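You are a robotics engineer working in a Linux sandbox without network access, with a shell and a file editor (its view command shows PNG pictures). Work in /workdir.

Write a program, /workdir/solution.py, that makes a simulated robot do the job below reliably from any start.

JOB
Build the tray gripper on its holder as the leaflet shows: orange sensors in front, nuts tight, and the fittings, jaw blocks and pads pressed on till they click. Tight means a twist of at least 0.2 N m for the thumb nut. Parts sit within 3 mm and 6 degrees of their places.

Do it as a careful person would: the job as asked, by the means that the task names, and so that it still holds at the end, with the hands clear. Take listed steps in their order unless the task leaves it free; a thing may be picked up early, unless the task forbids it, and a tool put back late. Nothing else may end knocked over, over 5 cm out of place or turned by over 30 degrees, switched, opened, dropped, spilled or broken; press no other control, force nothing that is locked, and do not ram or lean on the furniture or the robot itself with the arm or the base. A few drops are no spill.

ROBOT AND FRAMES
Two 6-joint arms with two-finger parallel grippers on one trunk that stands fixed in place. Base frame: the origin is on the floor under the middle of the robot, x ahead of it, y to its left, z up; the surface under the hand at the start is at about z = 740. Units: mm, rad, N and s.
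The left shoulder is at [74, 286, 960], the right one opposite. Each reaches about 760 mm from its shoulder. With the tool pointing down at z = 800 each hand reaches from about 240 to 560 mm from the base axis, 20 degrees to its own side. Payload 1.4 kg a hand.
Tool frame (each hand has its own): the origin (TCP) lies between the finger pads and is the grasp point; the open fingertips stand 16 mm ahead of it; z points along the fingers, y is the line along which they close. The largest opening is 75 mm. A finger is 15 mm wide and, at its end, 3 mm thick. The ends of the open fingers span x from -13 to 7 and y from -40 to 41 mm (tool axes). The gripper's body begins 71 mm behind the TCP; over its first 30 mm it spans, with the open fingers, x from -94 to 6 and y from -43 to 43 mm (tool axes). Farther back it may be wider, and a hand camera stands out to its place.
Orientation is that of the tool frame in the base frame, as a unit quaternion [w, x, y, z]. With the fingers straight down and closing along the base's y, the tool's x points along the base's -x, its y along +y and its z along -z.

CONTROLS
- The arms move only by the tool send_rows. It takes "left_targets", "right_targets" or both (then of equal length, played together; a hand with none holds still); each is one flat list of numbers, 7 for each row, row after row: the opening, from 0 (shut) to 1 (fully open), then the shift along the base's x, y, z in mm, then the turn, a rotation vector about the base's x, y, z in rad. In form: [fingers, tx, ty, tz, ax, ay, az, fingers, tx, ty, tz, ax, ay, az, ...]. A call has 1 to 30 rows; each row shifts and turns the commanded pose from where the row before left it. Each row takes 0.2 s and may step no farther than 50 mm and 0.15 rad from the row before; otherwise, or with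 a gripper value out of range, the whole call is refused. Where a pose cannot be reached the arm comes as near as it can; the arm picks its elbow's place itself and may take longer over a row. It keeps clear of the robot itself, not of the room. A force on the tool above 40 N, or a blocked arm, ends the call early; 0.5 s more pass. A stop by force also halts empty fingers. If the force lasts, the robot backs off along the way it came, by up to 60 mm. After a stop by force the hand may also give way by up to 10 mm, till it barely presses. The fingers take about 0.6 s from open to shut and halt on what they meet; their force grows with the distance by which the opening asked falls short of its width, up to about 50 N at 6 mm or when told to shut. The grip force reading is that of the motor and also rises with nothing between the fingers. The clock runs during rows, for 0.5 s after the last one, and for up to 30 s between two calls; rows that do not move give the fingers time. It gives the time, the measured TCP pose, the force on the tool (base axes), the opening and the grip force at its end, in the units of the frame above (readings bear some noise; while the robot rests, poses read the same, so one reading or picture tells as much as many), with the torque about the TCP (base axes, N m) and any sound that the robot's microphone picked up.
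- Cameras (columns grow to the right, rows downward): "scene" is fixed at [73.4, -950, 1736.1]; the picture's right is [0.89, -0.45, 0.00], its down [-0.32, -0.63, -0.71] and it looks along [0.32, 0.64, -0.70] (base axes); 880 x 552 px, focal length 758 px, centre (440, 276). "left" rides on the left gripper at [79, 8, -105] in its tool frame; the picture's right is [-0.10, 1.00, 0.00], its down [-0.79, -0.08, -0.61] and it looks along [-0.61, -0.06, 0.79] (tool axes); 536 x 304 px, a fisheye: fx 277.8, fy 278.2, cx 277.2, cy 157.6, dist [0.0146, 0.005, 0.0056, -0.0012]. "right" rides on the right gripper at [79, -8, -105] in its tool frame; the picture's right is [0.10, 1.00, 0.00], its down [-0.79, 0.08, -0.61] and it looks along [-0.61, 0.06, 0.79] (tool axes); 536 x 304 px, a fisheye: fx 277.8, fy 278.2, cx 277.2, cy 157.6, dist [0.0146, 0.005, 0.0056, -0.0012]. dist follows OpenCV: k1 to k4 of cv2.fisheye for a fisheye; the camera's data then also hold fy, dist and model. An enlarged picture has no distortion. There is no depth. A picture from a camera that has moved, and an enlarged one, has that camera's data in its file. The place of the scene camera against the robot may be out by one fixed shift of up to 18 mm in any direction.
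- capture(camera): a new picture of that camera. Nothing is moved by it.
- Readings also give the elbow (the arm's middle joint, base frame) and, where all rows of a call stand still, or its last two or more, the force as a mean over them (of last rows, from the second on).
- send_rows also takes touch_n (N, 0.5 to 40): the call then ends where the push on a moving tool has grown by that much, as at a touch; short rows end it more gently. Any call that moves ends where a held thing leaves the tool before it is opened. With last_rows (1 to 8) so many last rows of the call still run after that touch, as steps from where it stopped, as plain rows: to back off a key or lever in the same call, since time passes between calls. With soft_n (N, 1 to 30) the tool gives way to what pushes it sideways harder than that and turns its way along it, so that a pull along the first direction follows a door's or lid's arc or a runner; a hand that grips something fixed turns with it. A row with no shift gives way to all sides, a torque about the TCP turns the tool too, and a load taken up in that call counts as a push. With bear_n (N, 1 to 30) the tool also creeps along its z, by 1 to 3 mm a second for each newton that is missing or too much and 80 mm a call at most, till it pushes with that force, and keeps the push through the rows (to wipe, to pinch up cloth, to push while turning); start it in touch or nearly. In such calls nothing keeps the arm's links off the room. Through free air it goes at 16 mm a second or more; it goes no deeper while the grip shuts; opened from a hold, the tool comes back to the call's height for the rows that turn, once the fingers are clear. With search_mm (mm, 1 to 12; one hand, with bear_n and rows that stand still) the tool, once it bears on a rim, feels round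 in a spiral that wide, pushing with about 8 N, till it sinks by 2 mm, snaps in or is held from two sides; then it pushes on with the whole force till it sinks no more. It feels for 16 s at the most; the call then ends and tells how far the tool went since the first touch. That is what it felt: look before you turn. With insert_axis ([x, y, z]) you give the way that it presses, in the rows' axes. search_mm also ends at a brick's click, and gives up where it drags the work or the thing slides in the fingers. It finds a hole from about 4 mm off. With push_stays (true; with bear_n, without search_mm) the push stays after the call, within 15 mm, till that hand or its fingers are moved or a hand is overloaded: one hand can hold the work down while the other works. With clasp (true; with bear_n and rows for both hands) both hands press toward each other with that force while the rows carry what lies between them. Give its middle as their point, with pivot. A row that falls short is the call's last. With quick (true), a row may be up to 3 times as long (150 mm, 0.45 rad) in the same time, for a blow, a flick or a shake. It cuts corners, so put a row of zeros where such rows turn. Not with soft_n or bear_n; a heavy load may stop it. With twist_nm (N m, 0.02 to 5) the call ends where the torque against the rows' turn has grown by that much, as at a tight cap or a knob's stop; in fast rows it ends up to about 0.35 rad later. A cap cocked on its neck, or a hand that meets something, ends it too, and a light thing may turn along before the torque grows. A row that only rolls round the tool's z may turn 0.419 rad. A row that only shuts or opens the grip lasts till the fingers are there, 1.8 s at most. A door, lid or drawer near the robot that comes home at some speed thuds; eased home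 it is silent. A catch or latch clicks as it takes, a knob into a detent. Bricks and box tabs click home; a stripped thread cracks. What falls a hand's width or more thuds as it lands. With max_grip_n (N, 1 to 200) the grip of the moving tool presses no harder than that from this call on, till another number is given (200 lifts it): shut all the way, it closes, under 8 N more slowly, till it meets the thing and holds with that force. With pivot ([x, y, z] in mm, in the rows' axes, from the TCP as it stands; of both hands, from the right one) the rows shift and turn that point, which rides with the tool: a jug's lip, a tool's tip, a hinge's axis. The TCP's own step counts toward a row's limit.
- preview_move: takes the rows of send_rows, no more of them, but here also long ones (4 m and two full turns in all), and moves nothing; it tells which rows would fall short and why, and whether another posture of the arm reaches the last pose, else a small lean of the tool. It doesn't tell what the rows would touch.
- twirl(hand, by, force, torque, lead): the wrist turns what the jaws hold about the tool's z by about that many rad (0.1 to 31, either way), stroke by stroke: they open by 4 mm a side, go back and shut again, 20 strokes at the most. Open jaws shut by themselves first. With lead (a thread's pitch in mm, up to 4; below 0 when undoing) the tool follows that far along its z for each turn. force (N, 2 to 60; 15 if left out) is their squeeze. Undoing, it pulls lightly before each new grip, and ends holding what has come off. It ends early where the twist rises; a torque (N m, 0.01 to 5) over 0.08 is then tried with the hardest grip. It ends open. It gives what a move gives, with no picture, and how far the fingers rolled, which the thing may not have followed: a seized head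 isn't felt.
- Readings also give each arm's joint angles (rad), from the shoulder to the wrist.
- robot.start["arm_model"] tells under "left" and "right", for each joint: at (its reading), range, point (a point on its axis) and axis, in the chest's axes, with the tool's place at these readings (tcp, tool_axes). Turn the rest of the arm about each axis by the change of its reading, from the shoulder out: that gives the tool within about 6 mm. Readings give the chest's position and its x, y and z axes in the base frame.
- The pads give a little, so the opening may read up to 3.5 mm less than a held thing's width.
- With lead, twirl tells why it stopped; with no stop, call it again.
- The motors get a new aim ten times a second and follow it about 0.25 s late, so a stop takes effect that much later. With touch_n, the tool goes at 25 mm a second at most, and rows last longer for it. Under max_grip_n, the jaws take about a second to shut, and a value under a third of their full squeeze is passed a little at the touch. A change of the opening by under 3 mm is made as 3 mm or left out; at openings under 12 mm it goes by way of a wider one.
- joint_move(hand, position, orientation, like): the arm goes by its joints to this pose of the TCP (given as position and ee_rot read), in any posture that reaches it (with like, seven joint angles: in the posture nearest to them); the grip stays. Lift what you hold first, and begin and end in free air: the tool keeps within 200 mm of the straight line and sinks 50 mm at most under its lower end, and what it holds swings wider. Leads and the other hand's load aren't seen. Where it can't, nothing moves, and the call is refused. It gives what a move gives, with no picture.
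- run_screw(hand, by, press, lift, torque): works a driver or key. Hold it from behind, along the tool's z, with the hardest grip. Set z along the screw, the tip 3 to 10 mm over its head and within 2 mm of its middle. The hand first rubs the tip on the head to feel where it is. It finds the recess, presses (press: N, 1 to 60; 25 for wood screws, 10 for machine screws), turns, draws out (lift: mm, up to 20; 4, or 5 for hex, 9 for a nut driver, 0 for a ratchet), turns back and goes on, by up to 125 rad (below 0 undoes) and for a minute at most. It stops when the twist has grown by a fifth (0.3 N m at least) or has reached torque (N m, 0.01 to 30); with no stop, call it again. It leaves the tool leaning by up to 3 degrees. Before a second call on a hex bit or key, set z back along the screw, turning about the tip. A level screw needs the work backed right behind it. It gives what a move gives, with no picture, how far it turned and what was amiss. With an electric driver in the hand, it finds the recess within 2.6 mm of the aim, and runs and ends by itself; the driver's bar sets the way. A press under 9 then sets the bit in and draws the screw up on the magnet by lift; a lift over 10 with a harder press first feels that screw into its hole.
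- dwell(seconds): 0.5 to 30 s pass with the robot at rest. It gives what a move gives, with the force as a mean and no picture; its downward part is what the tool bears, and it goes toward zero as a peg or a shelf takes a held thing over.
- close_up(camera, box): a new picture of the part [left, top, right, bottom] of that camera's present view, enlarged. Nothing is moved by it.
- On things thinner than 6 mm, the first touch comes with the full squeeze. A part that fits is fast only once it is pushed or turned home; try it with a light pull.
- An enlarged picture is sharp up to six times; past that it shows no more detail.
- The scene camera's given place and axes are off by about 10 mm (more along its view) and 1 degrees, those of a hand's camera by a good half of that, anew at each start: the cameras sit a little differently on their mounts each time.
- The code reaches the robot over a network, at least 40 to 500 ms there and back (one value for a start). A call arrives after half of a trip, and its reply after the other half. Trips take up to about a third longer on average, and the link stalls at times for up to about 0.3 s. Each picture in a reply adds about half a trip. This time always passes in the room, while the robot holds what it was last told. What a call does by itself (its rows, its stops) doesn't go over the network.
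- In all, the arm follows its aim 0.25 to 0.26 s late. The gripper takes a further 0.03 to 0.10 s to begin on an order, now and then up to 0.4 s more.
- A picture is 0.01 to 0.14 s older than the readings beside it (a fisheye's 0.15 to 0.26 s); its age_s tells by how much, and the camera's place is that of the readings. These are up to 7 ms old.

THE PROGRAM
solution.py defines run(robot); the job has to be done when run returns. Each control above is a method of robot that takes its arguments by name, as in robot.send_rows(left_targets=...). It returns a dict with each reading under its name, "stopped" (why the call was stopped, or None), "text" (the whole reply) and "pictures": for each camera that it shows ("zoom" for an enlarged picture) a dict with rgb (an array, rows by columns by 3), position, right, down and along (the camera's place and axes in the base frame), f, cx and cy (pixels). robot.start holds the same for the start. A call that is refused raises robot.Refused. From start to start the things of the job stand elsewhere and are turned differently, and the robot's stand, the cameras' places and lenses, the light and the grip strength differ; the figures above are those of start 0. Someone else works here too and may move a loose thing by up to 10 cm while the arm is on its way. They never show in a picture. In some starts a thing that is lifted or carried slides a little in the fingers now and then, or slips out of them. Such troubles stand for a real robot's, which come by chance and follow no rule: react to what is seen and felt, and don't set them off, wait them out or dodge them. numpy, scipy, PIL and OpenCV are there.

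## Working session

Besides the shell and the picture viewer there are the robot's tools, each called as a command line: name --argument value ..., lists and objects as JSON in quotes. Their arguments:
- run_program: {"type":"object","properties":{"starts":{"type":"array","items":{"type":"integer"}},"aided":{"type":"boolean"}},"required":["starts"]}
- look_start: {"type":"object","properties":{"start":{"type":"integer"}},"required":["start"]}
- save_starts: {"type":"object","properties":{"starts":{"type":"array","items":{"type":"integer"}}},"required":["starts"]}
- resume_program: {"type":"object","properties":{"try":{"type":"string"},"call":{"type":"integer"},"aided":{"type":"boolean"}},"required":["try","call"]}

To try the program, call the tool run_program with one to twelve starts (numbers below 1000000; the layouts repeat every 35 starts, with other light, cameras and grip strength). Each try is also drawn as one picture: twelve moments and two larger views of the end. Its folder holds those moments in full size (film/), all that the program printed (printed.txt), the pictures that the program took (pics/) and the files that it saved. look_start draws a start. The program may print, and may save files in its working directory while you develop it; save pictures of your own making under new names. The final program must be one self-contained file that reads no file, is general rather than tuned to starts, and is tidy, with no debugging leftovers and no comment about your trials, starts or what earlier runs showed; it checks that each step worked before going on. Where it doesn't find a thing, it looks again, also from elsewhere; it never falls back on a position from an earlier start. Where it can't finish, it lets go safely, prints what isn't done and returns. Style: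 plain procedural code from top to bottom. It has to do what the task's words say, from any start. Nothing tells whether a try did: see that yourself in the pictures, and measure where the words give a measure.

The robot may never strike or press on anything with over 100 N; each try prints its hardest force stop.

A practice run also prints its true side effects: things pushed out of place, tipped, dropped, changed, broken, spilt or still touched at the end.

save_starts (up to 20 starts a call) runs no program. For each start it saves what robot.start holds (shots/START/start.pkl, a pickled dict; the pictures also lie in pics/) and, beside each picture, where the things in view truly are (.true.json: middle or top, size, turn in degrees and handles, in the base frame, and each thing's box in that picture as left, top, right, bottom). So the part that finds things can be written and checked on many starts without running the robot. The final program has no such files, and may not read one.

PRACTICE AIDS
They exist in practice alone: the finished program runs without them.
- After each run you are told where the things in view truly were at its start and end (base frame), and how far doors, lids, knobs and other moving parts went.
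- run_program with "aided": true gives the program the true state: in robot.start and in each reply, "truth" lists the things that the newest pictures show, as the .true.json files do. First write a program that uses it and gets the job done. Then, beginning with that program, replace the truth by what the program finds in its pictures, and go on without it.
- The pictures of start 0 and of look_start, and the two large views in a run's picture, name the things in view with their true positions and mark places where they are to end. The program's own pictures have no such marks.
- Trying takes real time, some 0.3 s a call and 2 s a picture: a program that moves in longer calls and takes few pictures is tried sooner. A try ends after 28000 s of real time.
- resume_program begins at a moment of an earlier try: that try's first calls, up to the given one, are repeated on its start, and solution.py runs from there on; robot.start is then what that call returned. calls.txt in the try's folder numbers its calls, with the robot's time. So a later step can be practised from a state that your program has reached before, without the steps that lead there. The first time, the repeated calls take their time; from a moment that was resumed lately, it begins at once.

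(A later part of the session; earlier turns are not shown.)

run_program --starts '[19,11,16,14,5,1]' --aided true

```text
start 19: the program ran to its end; ended at 463 s after 287 calls; force stops 3, the hardest at 44 N; side effects: none; picture: runs/023_start19/film.png
truly, at the start (base frame, mm): adapter plate middle [684.0, 168.0, 745.0], turned -136.0 degrees; gripper head middle [418.0, 418.0, 760.0], turned 142.0 degrees; dowel pin middle [524.0, 262.0, 755.0], turned 159.0 degrees; finger plate middle [590.0, -43.0, 799.0], turned -90.0 degrees; lock pin middle [535.0, -174.0, 764.0], turned 90.0 degrees; tray sensor middle [401.0, -154.0, 768.0], turned -90.0 degrees; rubber buffer middle [503.0, -198.0, 760.0], turned -71.0 degrees; dowel pin middle [550.0, -280.0, 755.0], turned 81.0 degrees; finger plate middle [590.0, -87.0, 799.0], turned -90.0 degrees; lock pin middle [535.0, -226.0, 764.0], turned 90.0 degrees; tray sensor middle [449.0, -154.0, 768.0], turned -90.0 degrees; rubber buffer middle [351.0, -92.0, 756.0], turned 164.0 degrees; thumb nut middle [449.0, 175.0, 747.0], turned -79.0 degrees; air fitting middle [401.0, -106.0, 763.0], turned -90.0 degrees; jaw block middle [692.0, 332.0, 756.0], turned -79.0 degrees; finger pad middle [639.0, -130.0, 749.0], turned 117.0 degrees
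truly, at the end (base frame, mm): adapter plate middle [530.0, 150.0, 785.0], turned -89.0 degrees; gripper head middle [530.0, 149.0, 810.0], turned -89.0 degrees; dowel pin middle [545.0, 137.0, 783.0], turned 155.0 degrees; finger plate middle [590.0, -43.0, 799.0], turned -90.0 degrees; lock pin middle [535.0, -174.0, 764.0], turned 90.0 degrees; tray sensor middle [401.0, -154.0, 768.0], turned -90.0 degrees; rubber buffer middle [503.0, -198.0, 760.0], turned -71.0 degrees; dowel pin middle [545.0, 163.0, 784.0], turned 147.0 degrees; finger plate middle [590.0, -87.0, 799.0], turned -90.0 degrees; lock pin middle [535.0, -226.0, 764.0], turned 90.0 degrees; tray sensor middle [449.0, -154.0, 768.0], turned -90.0 degrees; rubber buffer middle [351.0, -92.0, 756.0], turned 164.0 degrees; thumb nut middle [449.0, 175.0, 747.0], turned -79.0 degrees; air fitting middle [401.0, -106.0, 763.0], turned -90.0 degrees; jaw block middle [692.0, 332.0, 756.0], turned -79.0 degrees; finger pad middle [639.0, -130.0, 749.0], turned 117.0 degrees
 "solution.py", line 2293, in run_down
    send(arm, turning + turning[-1:] * 2 + nut_readings(arm, step, tools[-2::-1], height), shut=range(len(turning) + 1), quick=True)
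    ~~~~^^^^^^^^^^^^^^^^^^^^^^^^^^^^^^^^^^^^^^^^^^^^^^^^^^^^^^^^^^^^^^^^^^^^^^^^^^^^^^^^^^^^^^^^^^^^^^^^^^^^^^^^^^^^^^^^^^^^^^^^^^^^
  File "solution.py", line 1742, in send
    reply = world["robot"].send_rows(**{hand + "_targets": sum(rows[i:i + 30], [])}, **options)
  File "solution.py", line 2536, in f
    flush();r=D['via'](s.r,name,k) if 'via' in D else getattr(s.r,name)(**k);D['calls']+=1
                                                      ~~~~~~~~~~~~~~~~~^^^^^
           ~~~~~~~~~~~~^^
Refused: row 2 steps farther than a row can; nothing moved

missing []
real 750 s, clock 463, calls 286, pics 95

start 11: the program ran to its end; ended at 1390 s after 720 calls; force stops 0; side effects: none; picture: runs/023_start11/film.png
truly, at the start (base frame, mm): adapter plate middle [412.0, 328.0, 745.0], turned -51.0 degrees; gripper head middle [517.0, 162.0, 760.0], turned 174.0 degrees; dowel pin middle [424.0, -123.0, 755.0], turned 110.0 degrees; finger plate middle [540.0, -143.0, 799.0], turned -90.0 degrees; lock pin middle [485.0, -274.0, 764.0], turned 90.0 degrees; tray sensor middle [351.0, -254.0, 768.0], turned -90.0 degrees; rubber buffer middle [305.0, -290.0, 757.0], turned -63.0 degrees; dowel pin middle [489.0, -182.0, 755.0], turned -125.0 degrees; finger plate middle [540.0, -186.0, 799.0], turned -90.0 degrees; tray sensor middle [399.0, -254.0, 768.0], turned -90.0 degrees; rubber buffer middle [326.0, -90.0, 756.0], turned 159.0 degrees; thumb nut middle [346.0, 114.0, 747.0], turned -71.0 degrees; air fitting middle [351.0, -206.0, 763.0], turned -90.0 degrees; jaw block middle [667.0, 233.0, 756.0], turned -96.0 degrees; finger pad middle [651.0, -228.0, 749.0], turned 106.0 degrees; thumb nut middle [372.0, 37.0, 747.0],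 turned -4.0 degrees
truly, at the end (base frame, mm): adapter plate middle [480.0, 50.0, 785.0], turned -91.0 degrees; gripper head middle [481.0, 51.0, 810.0], turned -90.0 degrees; finger plate middle [481.0, 126.0, 889.0], turned -90.0 degrees; lock pin middle [480.0, 134.0, 844.0], turned 171.0 degrees; tray sensor middle [434.0, 126.0, 865.0], turned -165.0 degrees; rubber buffer middle [528.0, 126.0, 858.0], turned -53.0 degrees; finger plate middle [481.0, -23.0, 890.0], turned -91.0 degrees; lock pin middle [481.0, -32.0, 845.0], turned 169.0 degrees; tray sensor middle [434.0, -24.0, 866.0], turned -58.0 degrees; rubber buffer middle [527.0, -25.0, 859.0], turned 123.0 degrees; thumb nut middle [480.0, 92.0, 829.0], turned -127.0 degrees; air fitting middle [475.0, 37.0, 827.0], turned -90.0 degrees; jaw block middle [481.0, 126.0, 838.0], turned -90.0 degrees; finger pad middle [481.0, 126.0, 943.0], turned -91.0 degrees; thumb nut middle [480.0, 8.0, 829.0], turned -40.0 degrees; air fitting middle [475.0, 65.0, 827.0], turned 1.0 degrees
The tray gripper is built.
missing []
real 2391 s, clock 1390, calls 720, pics 214

start 16: the program ran to its end; ended at 1020 s after 592 calls; force stops 0; side effects: none; picture: runs/023_start16/film.png
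truly, at the start (base frame, mm): adapter plate middle [493.0, 397.0, 745.0], turned 75.0 degrees; gripper head middle [325.0, 327.0, 760.0], turned 87.0 degrees; dowel pin middle [351.0, 127.0, 755.0], turned -133.0 degrees; finger plate middle [540.0, -143.0, 799.0], turned -90.0 degrees; lock pin middle [485.0, -274.0, 764.0], turned 90.0 degrees; tray sensor middle [351.0, -254.0, 768.0], turned -90.0 degrees; rubber buffer middle [484.0, -147.0, 757.0], turned -22.0 degrees; dowel pin middle [341.0, 179.0, 755.0], turned 61.0 degrees; finger plate middle [540.0, -186.0, 799.0], turned -90.0 degrees; lock pin middle [485.0, -326.0, 764.0], turned 90.0 degrees; tray sensor middle [399.0, -254.0, 768.0], turned -90.0 degrees; rubber buffer middle [365.0, -419.0, 756.0], turned -38.0 degrees; thumb nut middle [425.0, 192.0, 747.0], turned -87.0 degrees; air fitting middle [351.0, -206.0, 763.0], turned -90.0 degrees; jaw block middle [589.0, 34.0, 752.0], turned 179.0 degrees; finger pad middle [567.0, -254.0, 749.0], turned -79.0 degrees
truly, at the end (base frame, mm): adapter plate middle [480.0, 51.0, 785.0], turned -90.0 degrees; gripper head middle [480.0, 51.0, 810.0], turned -90.0 degrees; dowel pin middle [495.0, 37.0, 783.0], turned -140.0 degrees; finger plate middle [540.0, -143.0, 799.0], turned -90.0 degrees; lock pin middle [485.0, -274.0, 764.0], turned 90.0 degrees; tray sensor middle [434.0, 126.0, 865.0], turned 15.0 degrees; rubber buffer middle [527.0, 126.0, 858.0], turned -22.0 degrees; dowel pin middle [495.0, 63.0, 783.0], turned 54.0 degrees; finger plate middle [540.0, -186.0, 799.0], turned -90.0 degrees; lock pin middle [485.0, -326.0, 764.0], turned 90.0 degrees; tray sensor middle [433.0, -24.0, 865.0], turned -91.0 degrees; rubber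 buffer middle [527.0, -25.0, 858.0], turned -37.0 degrees; thumb nut middle [480.0, 92.0, 829.0], turned -135.0 degrees; air fitting middle [474.0, 37.0, 827.0], turned -137.0 degrees; jaw block middle [480.0, -24.0, 838.0], turned -91.0 degrees; finger pad middle [567.0, -254.0, 749.0], turned -79.0 degrees

    ~~~~^^
  File "solution.py", line 2603, in main
    def main(): build();finish()
                ~~~~~^^
  File "solution.py", line 2477, in build
    if not fit_part(step):
           ~~~~~~~~^^^^^^
  File "solution.py", line 2580, in w
    try: r=f(*a,**k)
           ~^^^^^^^^
  File "solution.py", line 2447, in fit_part
    seek([kind], 20)
    ~~~~^^^^^^^^^^^^
  File "solution.py", line 1976, in seek
    inspect(arm, pic)
    ~~~~~~~^^^^^^^^^^
  File "solution.py", line 1923, in inspect
    free = recognise(pic, [kind for kind in missing() if kind in FIXTURES])
  File "solution.py", line 1160, in recognise
    settle(pic, thing, fit)
    ~~~~~~^^^^^^^^^^^^^^^^^
  File "solution.py", line 2580, in w
    try: r=f(*a,**k)
           ~^^^^^^^^
  File "solution.py", line 1101, in settle
    part = next(t for t in world["things"] if t["kind"] == kind and not t["known"])
StopIteration

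missing []
real 1784 s, clock 1019, calls 592, pics 187

start 14: the program ran to its end; ended at 1432 s after 807 calls; force stops 8, the hardest at 48 N; side effects: none; picture: runs/023_start14/film.png
truly, at the start (base frame, mm): adapter plate middle [491.0, 234.0, 745.0], turned -97.0 degrees; gripper head middle [403.0, 149.0, 760.0], turned -91.0 degrees; dowel pin middle [486.0, -502.0, 755.0], turned 161.0 degrees; finger plate middle [590.0, -243.0, 799.0], turned -90.0 degrees; lock pin middle [535.0, -374.0, 764.0], turned 90.0 degrees; tray sensor middle [401.0, -354.0, 768.0], turned -90.0 degrees; rubber buffer middle [524.0, -161.0, 757.0], turned 115.0 degrees; dowel pin middle [698.0, -488.0, 755.0], turned -164.0 degrees; finger plate middle [590.0, -287.0, 799.0], turned -90.0 degrees; lock pin middle [535.0, -426.0, 764.0], turned 90.0 degrees; tray sensor middle [449.0, -354.0, 768.0], turned -90.0 degrees; rubber buffer middle [352.0, -369.0, 756.0], turned 8.0 degrees; thumb nut middle [467.0, 88.0, 747.0], turned -177.0 degrees; air fitting middle [401.0, -306.0, 763.0], turned -90.0 degrees; jaw block middle [625.0, 99.0, 752.0], turned -10.0 degrees; finger pad middle [612.0, -332.0, 749.0], turned -63.0 degrees
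truly, at the end (base frame, mm): adapter plate middle [530.0, -50.0, 785.0], turned -90.0 degrees; gripper head middle [530.0, -51.0, 810.0], turned -89.0 degrees; finger plate middle [605.0, -242.0, 792.0], turned -89.0 degrees; lock pin middle [535.0, -374.0, 764.0], turned 90.0 degrees; tray sensor middle [484.0, -126.0, 865.0], turned -90.0 degrees; rubber buffer middle [576.0, 25.0, 858.0], turned 86.0 degrees; finger plate middle [605.0, -288.0, 792.0], turned -90.0 degrees; lock pin middle [535.0, -426.0, 764.0], turned 90.0 degrees; tray sensor middle [536.0, -167.0, 747.0], turned 24.0 degrees; rubber buffer middle [577.0, -126.0, 858.0], turned 80.0 degrees; thumb nut middle [530.0, -8.0, 829.0], turned 147.0 degrees; air fitting middle [524.0, -37.0, 827.0], turned -89.0 degrees; jaw block middle [529.0, 24.0, 838.0], turned 91.0 degrees; finger pad middle [612.0, -332.0, 749.0], turned -63.0 degrees; thumb nut middle [530.0, -92.0, 829.0], turned 61.0 degrees; air fitting middle [524.0, -65.0, 827.0], turned -64.0 degrees
Not in place: sensor, plate, plate, pin, pin, pad, pad
missing ['stand']
real 2445 s, clock 1432, calls 807, pics 251

start 5: the program ran to its end; ended at 140 s after 62 calls; force stops 0; side effects: none; picture: runs/023_start5/film.png
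truly, at the start (base frame, mm): adapter plate middle [427.0, 452.0, 745.0], turned 31.0 degrees; gripper head middle [600.0, 238.0, 760.0], turned -173.0 degrees; dowel pin middle [395.0, -42.0, 755.0], turned 171.0 degrees; finger plate middle [590.0, -93.0, 799.0], turned -90.0 degrees; lock pin middle [535.0, -224.0, 764.0], turned 90.0 degrees; tray sensor middle [401.0, -204.0, 768.0], turned -90.0 degrees; rubber buffer middle [611.0, -262.0, 757.0], turned 70.0 degrees; dowel pin middle [503.0, -144.0, 755.0], turned -56.0 degrees; finger plate middle [590.0, -137.0, 799.0], turned -90.0 degrees; lock pin middle [535.0, -276.0, 764.0], turned 90.0 degrees; tray sensor middle [449.0, -204.0, 768.0], turned -90.0 degrees; rubber buffer middle [355.0, 103.0, 756.0], turned 32.0 degrees; thumb nut middle [358.0, 183.0, 747.0], turned 127.0 degrees; air fitting middle [401.0, -156.0, 763.0], turned -90.0 degrees; jaw block middle [595.0, 359.0, 756.0], turned -115.0 degrees; finger pad middle [705.0, -231.0, 749.0], turned -93.0 degrees
truly, at the end (base frame, mm): adapter plate middle [427.0, 452.0, 745.0], turned 31.0 degrees; gripper head middle [600.0, 238.0, 760.0], turned -173.0 degrees; dowel pin middle [395.0, -42.0, 755.0], turned 171.0 degrees; finger plate middle [590.0, -93.0, 799.0], turned -90.0 degrees; lock pin middle [535.0, -224.0, 764.0], turned 90.0 degrees; tray sensor middle [401.0, -204.0, 768.0], turned -90.0 degrees; rubber buffer middle [611.0, -262.0, 757.0], turned 70.0 degrees; dowel pin middle [503.0, -144.0, 755.0], turned -56.0 degrees; finger plate middle [590.0, -137.0, 799.0], turned -90.0 degrees; lock pin middle [535.0, -276.0, 764.0], turned 90.0 degrees; tray sensor middle [449.0, -204.0, 768.0], turned -90.0 degrees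; rubber buffer middle [355.0, 103.0, 756.0], turned 32.0 degrees; thumb nut middle [358.0, 183.0, 747.0], turned 127.0 degrees; air fitting middle [401.0, -156.0, 763.0], turned -90.0 degrees; jaw block middle [595.0, 359.0, 756.0], turned -115.0 degrees; finger pad middle [705.0, -231.0, 749.0], turned -93.0 degrees
py", line 2610, in run
    main()
    ~~~~^^
  File "solution.py", line 2603, in main
    def main(): build();finish()
                ~~~~~^^
  File "solution.py", line 2470, in build
    survey()
    ~~~~~~^^
  File "solution.py", line 2580, in w
    try: r=f(*a,**k)
           ~^^^^^^^^
  File "solution.py", line 1961, in survey
    seek(KINDS, 5)
    ~~~~^^^^^^^^^^
  File "solution.py", line 1976, in seek
    inspect(arm, pic)
    ~~~~~~~^^^^^^^^^^
  File "solution.py", line 1923, in inspect
    free = recognise(pic, [kind for kind in missing() if kind in FIXTURES])
  File "solution.py", line 1160, in recognise
    settle(pic, thing, fit)
    ~~~~~~^^^^^^^^^^^^^^^^^
  File "solution.py", line 2580, in w
    try: r=f(*a,**k)
           ~^^^^^^^^
  File "solution.py", line 1101, in settle
    part = next(t for t in world["things"] if t["kind"] == kind and not t["known"])
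StopIteration

missing []
real 280 s, clock 140, calls 62, pics 44

start 1: the program ran to its end; ended at 1425 s after 752 calls; force stops 0; side effects: none; picture: runs/023_start1/film.png
truly, at the start (base frame, mm): adapter plate middle [484.0, 504.0, 745.0], turned -47.0 degrees; gripper head middle [433.0, 327.0, 760.0], turned -108.0 degrees; dowel pin middle [560.0, -353.0, 755.0], turned 118.0 degrees; finger plate middle [540.0, -93.0, 799.0], turned -90.0 degrees; lock pin middle [485.0, -224.0, 764.0], turned 90.0 degrees; tray sensor middle [351.0, -204.0, 768.0], turned -90.0 degrees; rubber buffer middle [516.0, -336.0, 757.0], turned -105.0 degrees; dowel pin middle [386.0, -2.0, 755.0], turned -171.0 degrees; finger plate middle [540.0, -137.0, 799.0], turned -90.0 degrees; lock pin middle [485.0, -276.0, 764.0], turned 90.0 degrees; tray sensor middle [399.0, -204.0, 768.0], turned -90.0 degrees; rubber buffer middle [564.0, -17.0, 756.0], turned -94.0 degrees; thumb nut middle [307.0, 183.0, 747.0], turned -176.0 degrees; air fitting middle [351.0, -156.0, 763.0], turned -90.0 degrees; jaw block middle [560.0, 186.0, 752.0], turned -160.0 degrees; finger pad middle [573.0, -185.0, 749.0], turned 104.0 degrees
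truly, at the end (base frame, mm): adapter plate middle [480.0, 99.0, 785.0], turned -90.0 degrees; gripper head middle [480.0, 100.0, 810.0], turned -90.0 degrees; finger plate middle [480.0, 175.0, 889.0], turned -91.0 degrees; lock pin middle [480.0, 183.0, 844.0], turned 177.0 degrees; tray sensor middle [433.0, 175.0, 865.0], turned -91.0 degrees; rubber buffer middle [527.0, 25.0, 858.0], turned -44.0 degrees; finger plate middle [480.0, 26.0, 889.0], turned -90.0 degrees; lock pin middle [480.0, 17.0, 844.0], turned 2.0 degrees; tray sensor middle [433.0, 25.0, 865.0], turned -60.0 degrees; rubber buffer middle [526.0, 175.0, 858.0], turned -29.0 degrees; thumb nut middle [480.0, 58.0, 829.0], turned 151.0 degrees; air fitting middle [474.0, 86.0, 827.0], turned -105.0 degrees; jaw block middle [480.0, 175.0, 838.0], turned -90.0 degrees; finger pad middle [480.0, 27.0, 943.0], turned 90.0 degrees; thumb nut middle [480.0, 142.0, 829.0], turned 162.0 degrees; air fitting middle [474.0, 114.0, 827.0], turned -36.0 degrees
The tray gripper is built.
missing []
real 2450 s, clock 1424, calls 752, pics 218
```

```bash
cd /workdir; cat src/50_vision.py
```

```text
# ---------------------------------------------------------------------------------- pictures

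def project(pic, points):
    """The pixels of points in the camera's frame."""
    xy, z = points[..., :2], points[..., 2:]
    if "dist" not in pic:
        return xy / np.maximum(z, 1) * pic["f"] + pic["centre"]
    r = length(xy)[..., None] + 1e-9
    angle = np.arctan2(r, z)
    return xy / r * angle * np.polyval([*pic["dist"][::-1], 1], angle * angle) * pic["f"] + pic["centre"]


def rays(pic, pixels):
    """The directions, in the camera's frame, in which pixels look."""
    xy = (pixels - pic["centre"]) / pic["f"]
    if "dist" not in pic:
        return unit(np.c_[xy, np.ones(len(xy))])
    r = angle = length(xy) + 1e-9
    for _ in range(4):
        angle = r / np.polyval([*pic["dist"][::-1], 1], angle * angle)
    return np.c_[xy * (np.sin(angle) / r)[:, None], np.cos(angle)]


def lens_of(data):
    lens = {"f": np.array([data["f"], data.get("fy", data["f"])]), "centre": np.array([data["cx"], data["cy"]]) - .5,
            "size": np.array(data["rgb"].shape[1::-1])}
    return {**lens, "dist": np.array(data["dist"])} if data.get("model") == "fisheye" else lens


def camera_frame(data):
    return square_frame(np.array([data["right"], data["down"], data["along"]]).T, data["position"])


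def colour_maps(arm, rgb):
    """Which pixels have which colour, judged against the table's green."""
    logs = np.log(cv2.GaussianBlur(rgb, (0, 0), 1.) + 4)
    a, b, level = logs[..., 0] - logs[..., 1], logs[..., 2] - logs[..., 1], logs.mean(2)
    table = (np.abs(a - arm["green"][0]) < .09) & (np.abs(b - arm["green"][1]) < .09) & (level > 3.4)
    if table.mean() > .08:
        arm["green"] = np.array([np.median(values[table]) for values in (a, b, level)])
    a, b, level = a - arm["green"][0] - .24, b - arm["green"][1] - .14, level - arm["green"][2]
    dull = (np.abs(a) < .3) & (np.abs(b) < .33)
    grey = dull & (a > -.14)
    dark = dull & (level < -.55) & ((a > -.14) | (level < -1.))
    return np.stack([(np.abs(a + .24) < .1) & (np.abs(b + .14) < .14) & ~dark, grey, dark, grey & (level > -.5),
                     (b > .2) & (a < -.1) | (b > .35), (b < -.45) & (a < .45), (b < -.4) & (a > .33),
                     (a > .5) & (b > -.45)], axis=-1).astype(np.float32)


def edge_maps(smooth):
    """How surely an edge runs through each pixel, for eight directions."""
    gx, gy = (cv2.Sobel(smooth, cv2.CV_32F, *order) / 8 for order in ((1, 0), (0, 1)))
    xx, xy, yy = ((p * q).sum(2) for p, q in ((gx, gx), (gx, gy), (gy, gy)))
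    noise = float(np.sqrt(np.median((xx + yy)[::4, ::4])))
    across = [np.sqrt(np.abs(xx * c * c + xy * (2 * c * s) + yy * s * s))
              for k in range(8) for c, s in [(float(np.cos(k * np.pi / 8)), float(np.sin(k * np.pi / 8)))]]
    sure = np.stack([np.maximum(across[k] - 1.5 * across[k - 4] - noise, 0) for k in range(8)], axis=-1)
    return sure / (sure + 2), noise


def coarser(edges, colours):
    """Maps of edges and colours at full size and halved five times."""
    maps = {"edges": [edges], "colours": [colours]}
    for _ in range(5):
        maps["edges"].append(cv2.GaussianBlur(cv2.dilate(maps["edges"][-1], np.ones((3, 3)))[::2, ::2], (3, 3), .7))
        maps["colours"].append(cv2.pyrDown(maps["colours"][-1]))
    return maps


def read_picture(arm, data):
    """Prepares a picture of an arm's camera, and takes over the arm's reading from it."""
    arm["read"] = camera_frame(data) @ inverse(arm["camera"]["base"])
    rgb = np.asarray(data["rgb"], np.float32)
    smooth = cv2.GaussianBlur(16 * np.sqrt(rgb + 4), (0, 0), .8)
    edges, noise = edge_maps(smooth)
    return {**lens_of(data), **coarser(edges, colour_maps(arm, rgb)), "arm": arm, "smooth": smooth, "noise": noise,
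            "hand": hand_shape(arm["gap"]), "other hand": hand_shape(other_arm(arm)["gap"])}


def inside(pic, pixels, border=3):
    return ((pixels > border) & (pixels < pic["size"] - 1 - border)).all(-1)


def look_up(maps, level, pixels, channels):
    values = maps[level]
    column, row = (np.clip(pixels[..., i] / 2 ** level + .5, 0, values.shape[1 - i] - 1).astype(int) for i in (0, 1))
    return values[row, column, channels]


def unblocked(eye, points, blockers, shrink=.3):
    """What share of the way from the eye to each point is free."""
    share = np.ones(len(points))
    for body, T in blockers:
        start, way = apply(inverse(T), eye), (points - eye) @ T[:3, :3]
        t = np.clip(way @ (body["middle"] - start) / (way * way).sum(1), 0, share)
        near = np.flatnonzero(length(start + t[:, None] * way - body["middle"]) < body["radius"] - shrink)
        for planes in body["planes"] if len(near) else ():
            rate = way[near] @ planes[:, :3].T + 1e-9
            t = -(planes[:, :3] @ start + planes[:, 3] + shrink) / rate
            enter, leave = np.where(rate < 0, t, 0).max(1).clip(0), np.where(rate > 0, t, 1).min(1)
            share[near] = np.minimum(share[near], np.where(enter < leave, enter, 1))
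    return share


def hidden(eye, points, blockers, shrink=.3):
    """Which points cannot be seen from the eye."""
    return unblocked(eye, points, blockers, shrink) < 1


def outline(body, eye):
    """The edge points of a shape that face the eye, with their directions."""
    edges = body["edges"]
    sight = unit(eye - edges[:, :3])
    rows = [edges[np.maximum((sight * edges[:, 6:9]).sum(1), (sight * edges[:, 9:]).sum(1)) > .04, :6]]
    for foot, top, radius in ((r[:3], r[3:6], r[6]) for r in body["rods"]):
        axis, count = unit(top - foot), int(np.clip(length(top - foot) / 1.5, 3, 14))
        away = eye - foot - axis * ((eye - foot) @ axis)
        cosine = radius / length(away)
        for side in (-1, 1) if length(away) > .2 * length(eye - foot) and cosine < 1 else ():
            out = cosine * unit(away) + side * np.sqrt(1 - cosine ** 2) * np.cross(axis, unit(away))
            points = foot + radius * out + np.outer((np.arange(count) + .5) / count, top - foot)
            rows.append(np.c_[points, np.tile(axis, (count, 1))])
    rows = np.vstack(rows)
    return rows[:, :3], rows[:, 3:]


def coloured(body, up):
    """The patches of a shape that have a known colour when that direction is up."""
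    patches = body["patches"].copy()
    patches[(patches[:, 6] == METAL) & (patches[:, 3:6] @ up > .78), 6] = GREY
    return patches[patches[:, 6] < METAL]


def hands_in(pic):
    return [(pic["hand"], pose(pic["arm"])), (pic["other hand"], pose(other_arm(pic["arm"])))]


def in_view(pic, body, C, blockers):
    """The edge points (with directions) and the patches of a shape, at C from the camera, that the picture shows."""
    camera = pose(pic["arm"]["camera"])
    T, eye = camera @ C, inverse(C)[:3, 3]
    points, directions = outline(body, eye)
    patches = coloured(body, T[2, :3])
    patches = patches[(unit(eye - patches[:, :3]) * patches[:, 3:6]).sum(1) > .2]
    every = np.vstack([points, patches[:, :3]])
    seen = inside(pic, project(pic, apply(C, every))) & (apply(C, every)[:, 2] > 10)
    seen[seen] = ~hidden(camera[:3, 3], apply(T, every[seen]), blockers + [(body, T)])
    if body is not pic["hand"]:
        seen[seen] = ~hidden(camera[:3, 3], apply(T, every[seen]), hands_in(pic), -.7)
    return points[seen[:len(points)]], directions[seen[:len(points)]], patches[seen[len(points):]]


def image_edges(pic, C, points, directions):
    """The pixels of edge points, their normals, and how the pixels move with a twist of the thing."""
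    pixels = project(pic, apply(C, points))
    slopes = np.stack([project(pic, apply(C, points + .01 * e)) - pixels for e in (X, Y, Z)], axis=-1) / .01
    along = unit((slopes @ directions[:, :, None])[..., 0])
    moves = np.concatenate([slopes, np.cross(points[:, None], slopes)], axis=-1)
    return pixels, along[:, ::-1] * [-1, 1], moves


def turns_of(normals):
    """Which of the eight edge maps goes with each normal."""
    return np.round(np.arctan2(normals[:, 1], normals[:, 0]) * 8 / np.pi).astype(int) % 8


def search(pic, C, covariance, points, directions, patches):
    """The twist at which edges and colours agree best, found by a swarm that narrows step by step,
    and over how many pixels it was sought."""
    random = world["random"]
    keep = random.permutation(len(points))[:110]
    points, directions, patches = points[keep], directions[keep], patches[random.permutation(len(patches))[:50]]
    _, normals, moves = image_edges(pic, C, points, directions)
    stiffness, prior = np.einsum("nij,nik->jk", moves, moves) / len(points), np.linalg.inv(covariance)
    scale = reach = np.sqrt(np.trace(stiffness @ covariance))
    every, turns, colours = np.vstack([points, patches[:, :3]]), turns_of(normals), patches[:, 6].astype(int)
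    swarm = 1.4 * random.standard_normal((900, 6)) @ np.linalg.cholesky(covariance).T
    swarm[:300] *= random.random((300, 1))
    while True:
        scale *= .55
        level = int(np.clip(np.log2(scale / 1.3), 0, 5))
        pixels = project(pic, apply(C @ twist(swarm), every))
        score = look_up(pic["edges"], level, pixels[:, :len(points)], turns).mean(1) - .002 * (swarm @ prior * swarm).sum(1)
        if len(patches):
            score += .6 * look_up(pic["colours"], max(level - 1, 0), pixels[:, len(points):], colours).sum(1) / (len(patches) + 2)
        best = swarm[np.argsort(-score)[:25]]
        if scale < 1.2:
            return best[0], reach
        jitter = np.linalg.cholesky(np.linalg.inv(2 * prior + stiffness / (.4 * scale) ** 2))
        swarm = np.vstack([best, best[(25 * random.random(275) ** 2).astype(int)] + random.standard_normal((275, 6)) @ jitter.T])


def edge_peaks(pic, pixels, normals, reach):
    """Where, along each normal, the picture has edges, and how strong they are."""
    steps = np.arange(-reach - 1, reach + 1.01, .5)
    profile = 0
    for aside in (-1.5, 0, 1.5):
        at = (pixels[:, None] + steps[:, None] * normals[:, None] + aside * normals[:, None, ::-1] * [1, -1]).astype(np.float32)
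        profile = profile + cv2.remap(pic["smooth"], at[..., 0], at[..., 1], cv2.INTER_CUBIC, borderMode=cv2.BORDER_REPLICATE) / 3
    slope = length(profile[:, 2:] - profile[:, :-2])
    before, here, after = slope[:, :-2], slope[:, 1:-1], slope[:, 2:]
    peak = (here >= before) & (here > after) & (here > .8 + 1.5 * pic["noise"])
    return steps[2:-2] + .25 * (before - after) / np.minimum(before - 2 * here + after, -1e-6), np.where(peak, np.minimum(here, 20), 0)


def match(pic, body, start, covariance, blockers):
    """Fits a shape to a picture, from the frame start in the camera's. None if too little of it is in view."""
    view = in_view(pic, body, start, blockers)
    if len(view[0]) < 12:
        return None
    covariance = covariance + spread(body["middle"], .1, .1)
    change, reach = search(pic, start, covariance, *view)
    C = start @ twist(change)
    points, directions, patches = in_view(pic, body, C, blockers)
    if len(points) < 12:
        return None
    distance = length(apply(C, points.mean(0)))
    blur = max(.55, .12 * pic["f"][0] / distance)
    prior, rows = np.linalg.inv(4 * covariance), np.arange(len(points))
    for width in (3 * blur, 2 * blur, 1.3 * blur, blur):
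        pixels, normals, moves = image_edges(pic, C, points, directions)
        offsets, strengths = edge_peaks(pic, pixels, normals, np.ceil(2.5 * width))
        J, step, so_far = np.einsum("ni,nij->nj", normals, moves), np.zeros(6), untwist(inverse(start) @ C)
        for _ in range(3):
            chosen = (strengths / (1 + ((offsets - (J @ step)[:, None]) / width) ** 2)).argmax(1)
            found, offset = strengths[rows, chosen] > 0, offsets[rows, chosen]
            weights = found / (1 + ((offset - J @ step) / width) ** 2) ** 2 / (2 * blur) ** 2
            weight = J.T @ (J * weights[:, None])
            step = np.linalg.solve(weight + prior, J.T @ (weights * offset) - prior @ so_far)
        C = C @ twist(step)
    hits = found & (np.abs(offset - J @ step) < 1.5 * blur)
    agree = look_up(pic["colours"], 0, project(pic, apply(C, patches[:, :3])), patches[:, 6].astype(int))

    # The flanks of a lying dowel mirror the table. A grey stripe of its size is as good as its outline.
    beside = pixels + normals * np.sign(((pixels - pixels.mean(0)) * normals).sum(1))[:, None] * 2 * pic["f"][0] / distance
    stripe = (body is SHAPES["dowel"] and len(agree) > 14 and agree.mean() > .9
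              and look_up(pic["colours"], 0, beside, GREY).mean() < .25)

    # The shape itself is not exact, which limits what one picture can tell.
    size, slack = np.sqrt(points.var(0).sum()), .06 + .25 * distance / pic["f"][0]
    sight = unit(inverse(C)[:3, 3] - points.mean(0))
    floor = spread(points.mean(0), slack, 1.5 * slack / size / DEG)
    floor[:3, :3] += np.outer(sight, sight) * (distance * slack / size) ** 2
    damping = np.linalg.inv(np.eye(6) + weight @ floor)
    weight, pull = damping @ weight, damping @ (J.T @ (weights * (offset - J @ step)))
    off = pull + weight @ untwist(inverse(start) @ C)
    surprise = off @ np.linalg.pinv(weight + weight @ covariance @ weight, 1e-9, True) @ off
    return {"C": C, "weight": (weight + weight.T) / 2, "pull": pull, "surprise": surprise, "count": len(points),
            "edges": max(hits.mean(), .88 * stripe), "colours": (agree.sum() + 1) / (len(agree) + 1), "reach": reach,
            "scale": distance / pic["f"][0]}


def convincing(fit, edges=.5):
    """Whether a fit finds well over that share of its edges: the more so, the wider it was sought.
    Where very many edges are there, glare or shade may hide the colours."""
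    if fit is None or fit["count"] * (fit["edges"] - .3) < 5:
        return False
    luck, sure = 2 * np.log2(max(fit["reach"] / 2, 1)), fit["count"] * (fit["edges"] - .75)
    return (fit["count"] * (fit["edges"] - edges) > luck
            and (fit["count"] * (fit["edges"] - .55) > luck + 16 or fit["colours"] > (.35 if sure > 4 else .6)))


def merit(fit, T=np.eye(4)):
    """How well a fit of a thing at T explains the picture; upright is the more likely."""
    return fit["count"] * (fit["edges"] - .5) + 15 * fit["colours"] + 3 * T[2, 2] if fit else -np.inf


def try_fit(pic, thing, at=slice(0), doubt=np.zeros((0, 0))):
    """Fits a thing where it is thought to be; doubt is a further covariance of the errors at."""
    C, H = relation(thing, pic["arm"]["camera"])
    return match(pic, SHAPES[thing["kind"]], C, H @ world["P"] @ H.T + H[:, at] @ doubt @ H[:, at].T, bodies(but=[thing]))


def accept(pic, thing, fit):
    correct_relation(thing, pic["arm"]["camera"], fit["C"], fit["weight"], fit["pull"])
    thing["seen"] = world["pictures"]


def observe(pic, thing, doubts=(), at=None, edges=.5):
    """Takes in what a picture shows of a thing, even if its place (or the errors at) changed by one of these covariances."""
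    fit, at, change = try_fit(pic, thing), at or thing["at"], 0.
    for doubt in doubts:
        plausible = convincing(fit, edges) and fit["surprise"] < 14
        if plausible and fit["edges"] > .85:
            break
        other = try_fit(pic, thing, at, doubt)
        if convincing(other, edges) and (merit(other) - merit(fit)) / (2 + .04 * other["count"]) > (1 if plausible else -1):
            fit, change = other, doubt
    if not convincing(fit, edges) or fit["surprise"] > 30:
        return False
    world["P"][at, at] += change
    accept(pic, thing, fit)
    return True


def observe_fingers(pic):
    """The fingers in the picture tell how the camera sits on the hand."""
    arm = pic["arm"]
    C, H = relation(arm, arm["camera"])
    load = [(SHAPES[arm["holds"]["kind"]], pose(arm["holds"]))] if arm["holds"] else []
    fit = match(pic, pic["hand"], C, H @ world["P"] @ H.T, load)
    if not convincing(fit, .6):
        return False
    accept(pic, arm, fit)
    return True


def take_bearings(pic, but=()):
    """Takes in the things that stand firm in a picture, the largest first."""
    view, count = inverse(pose(pic["arm"]["camera"])), 0
    for thing in sorted(things(), key=lambda t: (t["kind"] not in FIXTURES, -SHAPES[t["kind"]]["radius"])):
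        body = SHAPES[thing["kind"]]
        if thing["kind"] == "leaflet" or any(thing is b for b in but) or thing["on"] and thing["on"]["kind"] == "hand":
            continue
        corners = apply(view @ pose(thing), body["edges"][::4, :3])
        large = body["radius"] * pic["f"][0] / length(corners.mean(0)) > 30
        if count < 5 and large and (inside(pic, project(pic, corners)) & (corners[:, 2] > 10)).mean() > .25:
            count += observe(pic, thing, [] if count else [np.diag(16 * WOBBLE ** 2)], wobble_of(pic["arm"]), .63)
    return count


# ---------------------------------------------------------------------------------- finding things

def forget_the_gone(pic):
    """Gives up the places of loose parts where the picture shows the bare table instead."""
    for thing in loose_things():
        C = relation(thing, pic["arm"]["camera"])[0]
        patches = in_view(pic, SHAPES[thing["kind"]], C, bodies(but=[thing]))[2]
        green = look_up(pic["colours"], 0, project(pic, apply(C, patches[:, :3])), GREEN)
        if thing.get("seen") != world["pictures"] and length(C[:3, 3]) < 400 and green.sum() > 2 + .45 * len(green):
            forget(thing)


def table_points(pic, pixels, height=0.):
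    """Where the rays of pixels meet a level at that height over the table."""
    camera = pose(pic["arm"]["camera"])
    way = rays(pic, pixels) @ camera[:3, :3].T
    return camera[:3, 3] + way * ((TABLE + height - camera[2, 3]) / np.minimum(way[:, 2], -.05))[:, None]


def note_table(pic):
    """Takes in where a whole view shows the table's top."""
    camera, points = pose(pic["arm"]["camera"]), TABLE_GRID * [1, 1, 0] + TABLE * Z
    pixels = project(pic, apply(inverse(camera), points))
    shown = inside(pic, pixels) & (length(points - camera[:3, 3]) < 650) & ~hidden(camera[:3, 3], points, bodies() + hands_in(pic))
    world["green"] += shown * (2 * look_up(pic["colours"], 0, pixels, GREEN) - 1)


def pixel_grid(pic):
    """Every fourth pixel of every fourth row."""
    return np.stack(np.meshgrid(*(np.arange(1.5, size, 4.) for size in pic["size"])), axis=-1).reshape(-1, 2)


def full_size(pic, values):
    """A map of all pixels from the values at pixel_grid."""
    values = values.reshape(-1, len(np.arange(1.5, pic["size"][0], 4.))).astype(np.float32)
    return cv2.resize(values, tuple(map(int, pic["size"])), interpolation=cv2.INTER_NEAREST)


def open_pixels(pic):
    """A mask of the pixels in which no known thing shows (1), and which also lie on the table nearby (2)."""
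    points, eye = table_points(pic, pixel_grid(pic)), pose(pic["arm"]["camera"])[:3, 3]
    free = ~(hidden(eye, points, bodies(), -3.) | hidden(eye, points, hands_in(pic), -2.))
    free = cv2.erode(full_size(pic, free * (1 + (length(points - eye) < 600))), np.ones((3, 3))).astype(np.uint8)
    green, top = cv2.erode((pic["colours"][0][..., GREEN] > 0).astype(np.uint8), np.ones((5, 5))), np.ones_like(free)
    if green.any():
        cv2.fillConvexPoly(top, cv2.convexHull(cv2.findNonZero(green)), 2)
    return np.minimum(free, top)


def blobs(pic, mask):
    """The connected spots of a mask, largest first: their pixels and their area on the table."""
    count, labels, stats, centres = cv2.connectedComponentsWithStats(mask.astype(np.uint8))
    scales = length(table_points(pic, centres, 15) - pose(pic["arm"]["camera"])[:3, 3]) / pic["f"][0]
    areas = stats[:, 4] * scales ** 2
    return [(np.argwhere(labels == i)[:, ::-1].astype(float), areas[i])
            for i in np.argsort(-areas) if i and stats[i, 4] >= 6 and areas[i] > 8]


def guess(pic, kind, rest, pixels, area, free):
    """Lays a thing on a spot in many ways, and gives the frame whose colours agree best, with their share."""
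    body, random = FILLED.get(kind, SHAPES[kind]), world["random"]
    base = resting(kind, rest)
    patches = coloured(body, base[2, :3])
    points, normals, colours = apply(base, patches[:, :3]), patches[:, 3:6] @ base[:3, :3].T, patches[:, 6].astype(int)
    colours[(colours == GREY) & (kind != "holder")] = KINDS[kind]["colour"] if kind in ("head", "plate") else GREY
    seeds = points[(colours == KINDS[kind]["colour"]) & (normals[:, 2] > -.1)]
    count = int(np.clip(2 * area, 600, 2500))
    seeds = seeds[random.integers(len(seeds), size=count)]
    yaws = about(Z, random.uniform(-1, 1, count) * (.3 if kind == "leaflet" else np.pi))
    targets = table_points(pic, pixels[random.integers(len(pixels), size=count)], seeds[:, 2] - TABLE)
    places = shift(targets) @ yaws @ shift(-seeds)
    keep = random.permutation(np.flatnonzero(normals[:, 2] > -.1))[:70]
    view = inverse(pose(pic["arm"]["camera"])) @ places
    spots = apply(view, points[keep])
    facing = (unit(spots) * (normals[keep] @ np.swapaxes(view[:, :3, :3], 1, 2))).sum(-1) < -.2
    at = project(pic, spots)
    known = (look_up([free[..., None]], 0, at, 0) > 0) & inside(pic, at)
    agree = np.where(known, look_up(pic["colours"], 0, at, colours[keep]), .5)
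    share = (agree * facing).sum(1) / (facing.sum(1) + .2)
    return places[share.argmax()] @ base, share.max()


def stands_alone(pic, body, T, free):
    """The share of green round a thing's outline, as far as nothing known is there."""
    corners = project(pic, apply(inverse(pose(pic["arm"]["camera"])) @ T, body["corners"]))
    mask = np.zeros_like(free)
    cv2.fillConvexPoly(mask, cv2.convexHull(corners.round().astype(np.int32)), 1)
    around = (cv2.dilate(mask, np.ones((13, 13))) - cv2.dilate(mask, np.ones((5, 5)))) * (free > 0)
    return (pic["colours"][0][..., GREEN] * around).sum() / (around.sum() + 1e-9)


def has_room(pic, kind, T):
    """Whether a part at T is mostly within the picture and runs through nothing else."""
    points = apply(inverse(pose(pic["arm"]["camera"])) @ T, SHAPES[kind]["edges"][:, :3])
    return inside(pic, project(pic, points)).mean() > .55 and room_for(kind, T, bodies()) > -4


def try_place(pic, thing, T, reach):
    """Fits a thing that may rest on the table within reach of T."""
    body = FILLED.get(thing["kind"], SHAPES[thing["kind"]])
    put(thing, None, T, np.eye(6))
    put(thing, None, T, play(thing, (60, 60, .3), (.3, .3, 12)))
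    C, H = relation(thing, pic["arm"]["camera"])
    sight = unit(inverse(C)[:3, 3] - body["middle"])
    across = np.c_[np.eye(3) - np.outer(sight, sight), np.zeros((3, 3))] @ adjoint(shift(-body["middle"])) / reach
    covariance = np.linalg.inv(np.linalg.inv(H @ world["P"] @ H.T + 1e-9 * np.eye(6)) + across.T @ across)
    fit = match(pic, body, C, covariance, bodies(but=[thing]))
    thing["known"] = False
    if fit:
        level = np.c_[T[:2, :3], np.zeros((2, 3))]
        fit["pinned"] = np.linalg.eigvalsh(level @ fit["weight"] @ level.T)[0] > .1
        fit["T"] = T
    return fit


def settle(pic, thing, fit):
    """Makes a fit from try_place the thing's place."""
    put(thing, None, fit["T"], np.eye(6))
    loose = thing["kind"] not in FIXTURES
    put(thing, None, fit["T"], play(thing, (60, 60, .3 if loose else .1), (.3, .3, 30) if loose else (.05, .05, 30)))
    accept(pic, thing, fit)
    attach(thing, None)
    for kind, T in KIT.get(thing["kind"], ()):
        part = next(t for t in world["things"] if t["kind"] == kind and not t["known"])
        sigma = {"plate": ((.4, .4, .1), (1.5, .3, .3)), "pin": ((.3, .3, .5), (1.2, .7, 0))}.get(kind, ((.25, .25, .1), (.7, .7, 0)))
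        put(part, thing, T, spread(KINDS[kind]["travel"] / 2 * Z, *sigma))


def edges_found(pic, body, C, blockers):
    """Which of a shape's edge points in view have an edge of the picture close by."""
    pixels, normals, _ = image_edges(pic, C, *in_view(pic, body, C, blockers)[:2])
    return look_up(pic["edges"], 1, pixels, turns_of(normals)) > .25


def turn_over(pic, thing):
    """Changes a part's frame by a half turn if the picture is the better explained by that. Tells whether it did."""
    body, blockers = SHAPES[thing["kind"]], bodies(but=[thing])
    flips = [half_turn(thing["kind"], axis) for axis in FLIPS.get(thing["kind"], ())]
    fit = flips and match(pic, body, relation(thing, pic["arm"]["camera"])[0], spread(body["middle"], .4, .3), blockers)
    if not fit:
        return False
    merits = [(edges_found(pic, body, fit["C"] @ F, blockers) - .5).sum() + 3 * (pose(thing) @ F)[2, 2] for F in [np.eye(4)] + flips]
    if max(merits) > merits[0] + 4:
        attach(thing, thing["on"], flips[np.argmax(merits[1:])])
    return max(merits) > merits[0] + 4


def identify(pic, thing, pixels, area, free):
    """The best way in which a spot can be that thing, or None."""
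    kind, fits = thing["kind"], []
    body = FILLED.get(kind, SHAPES[kind])
    for rest in KINDS[kind]["rests"]:
        T, share = guess(pic, kind, rest, pixels, area, free)
        centre = apply(T, body["middle"] * (kind not in FIXTURES))
        for yaw in {"stand": (0, 90), "holder": (0, 180), "rack": (0, 180)}.get(kind, (0,)) if share > .65 else ():
            fits.append(try_place(pic, thing, shift(centre) @ about(Z, yaw * DEG) @ shift(-centre) @ T, 2 + .06 * body["radius"]))
    camera = pose(pic["arm"]["camera"])
    fits = [fit for fit in fits if convincing(fit) and fit["edges"] > (.85 if kind == "leaflet" else .72 - world["lenience"] / 2)
            and fit["colours"] > .7 and fit["pinned"]
            and (kind in FIXTURES or has_room(pic, kind, camera @ fit["C"]) and stands_alone(pic, body, camera @ fit["C"], free) > .6)]
    return max(fits, key=lambda fit: merit(fit, fit["T"]), default=None)


SPOT_AREAS = {"holder": (200, 3e3), "rack": (20, 2e3), "block": (30, 600), "leaflet": (4e3, 1e6), "stand": (3e3, 4e4),
              "head": (1200, 3e4), "adapter": (2500, 3e4), "jaw": (700, 2e4), "nut": (200, 3e3), "pad": (400, 1.5e4),
              "buffer": (100, 1e3), "sensor": (60, 800), "fitting": (25, 400), "pin": (70, 600), "plate": (1500, 2e4),
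              "dowel": (8, 400)}


def recognise(pic, kinds):
    """Looks in a picture for the things of these kinds whose place is not known. Gives the open pixels that are left."""
    free = open_pixels(pic)
    for kind in kinds:
        colour = pic["colours"][0][..., KINDS[kind]["colour"]] > 0
        tried = np.zeros(free.shape, bool)
        while thing := next((t for t in world["things"] if t["kind"] == kind and not t["known"]), None):
            low, high = SPOT_AREAS[kind]
            spot = next(((p, a) for p, a in blobs(pic, colour & ~tried & (free > 1)) if low < a < high), None)
            if spot is None:
                break
            fit = identify(pic, thing, *spot, free)
            if fit:
                settle(pic, thing, fit)
                turn_over(pic, thing)
                free = open_pixels(pic)
            else:
                tried[tuple(spot[0].astype(int).T[::-1])] = True
    return free
```

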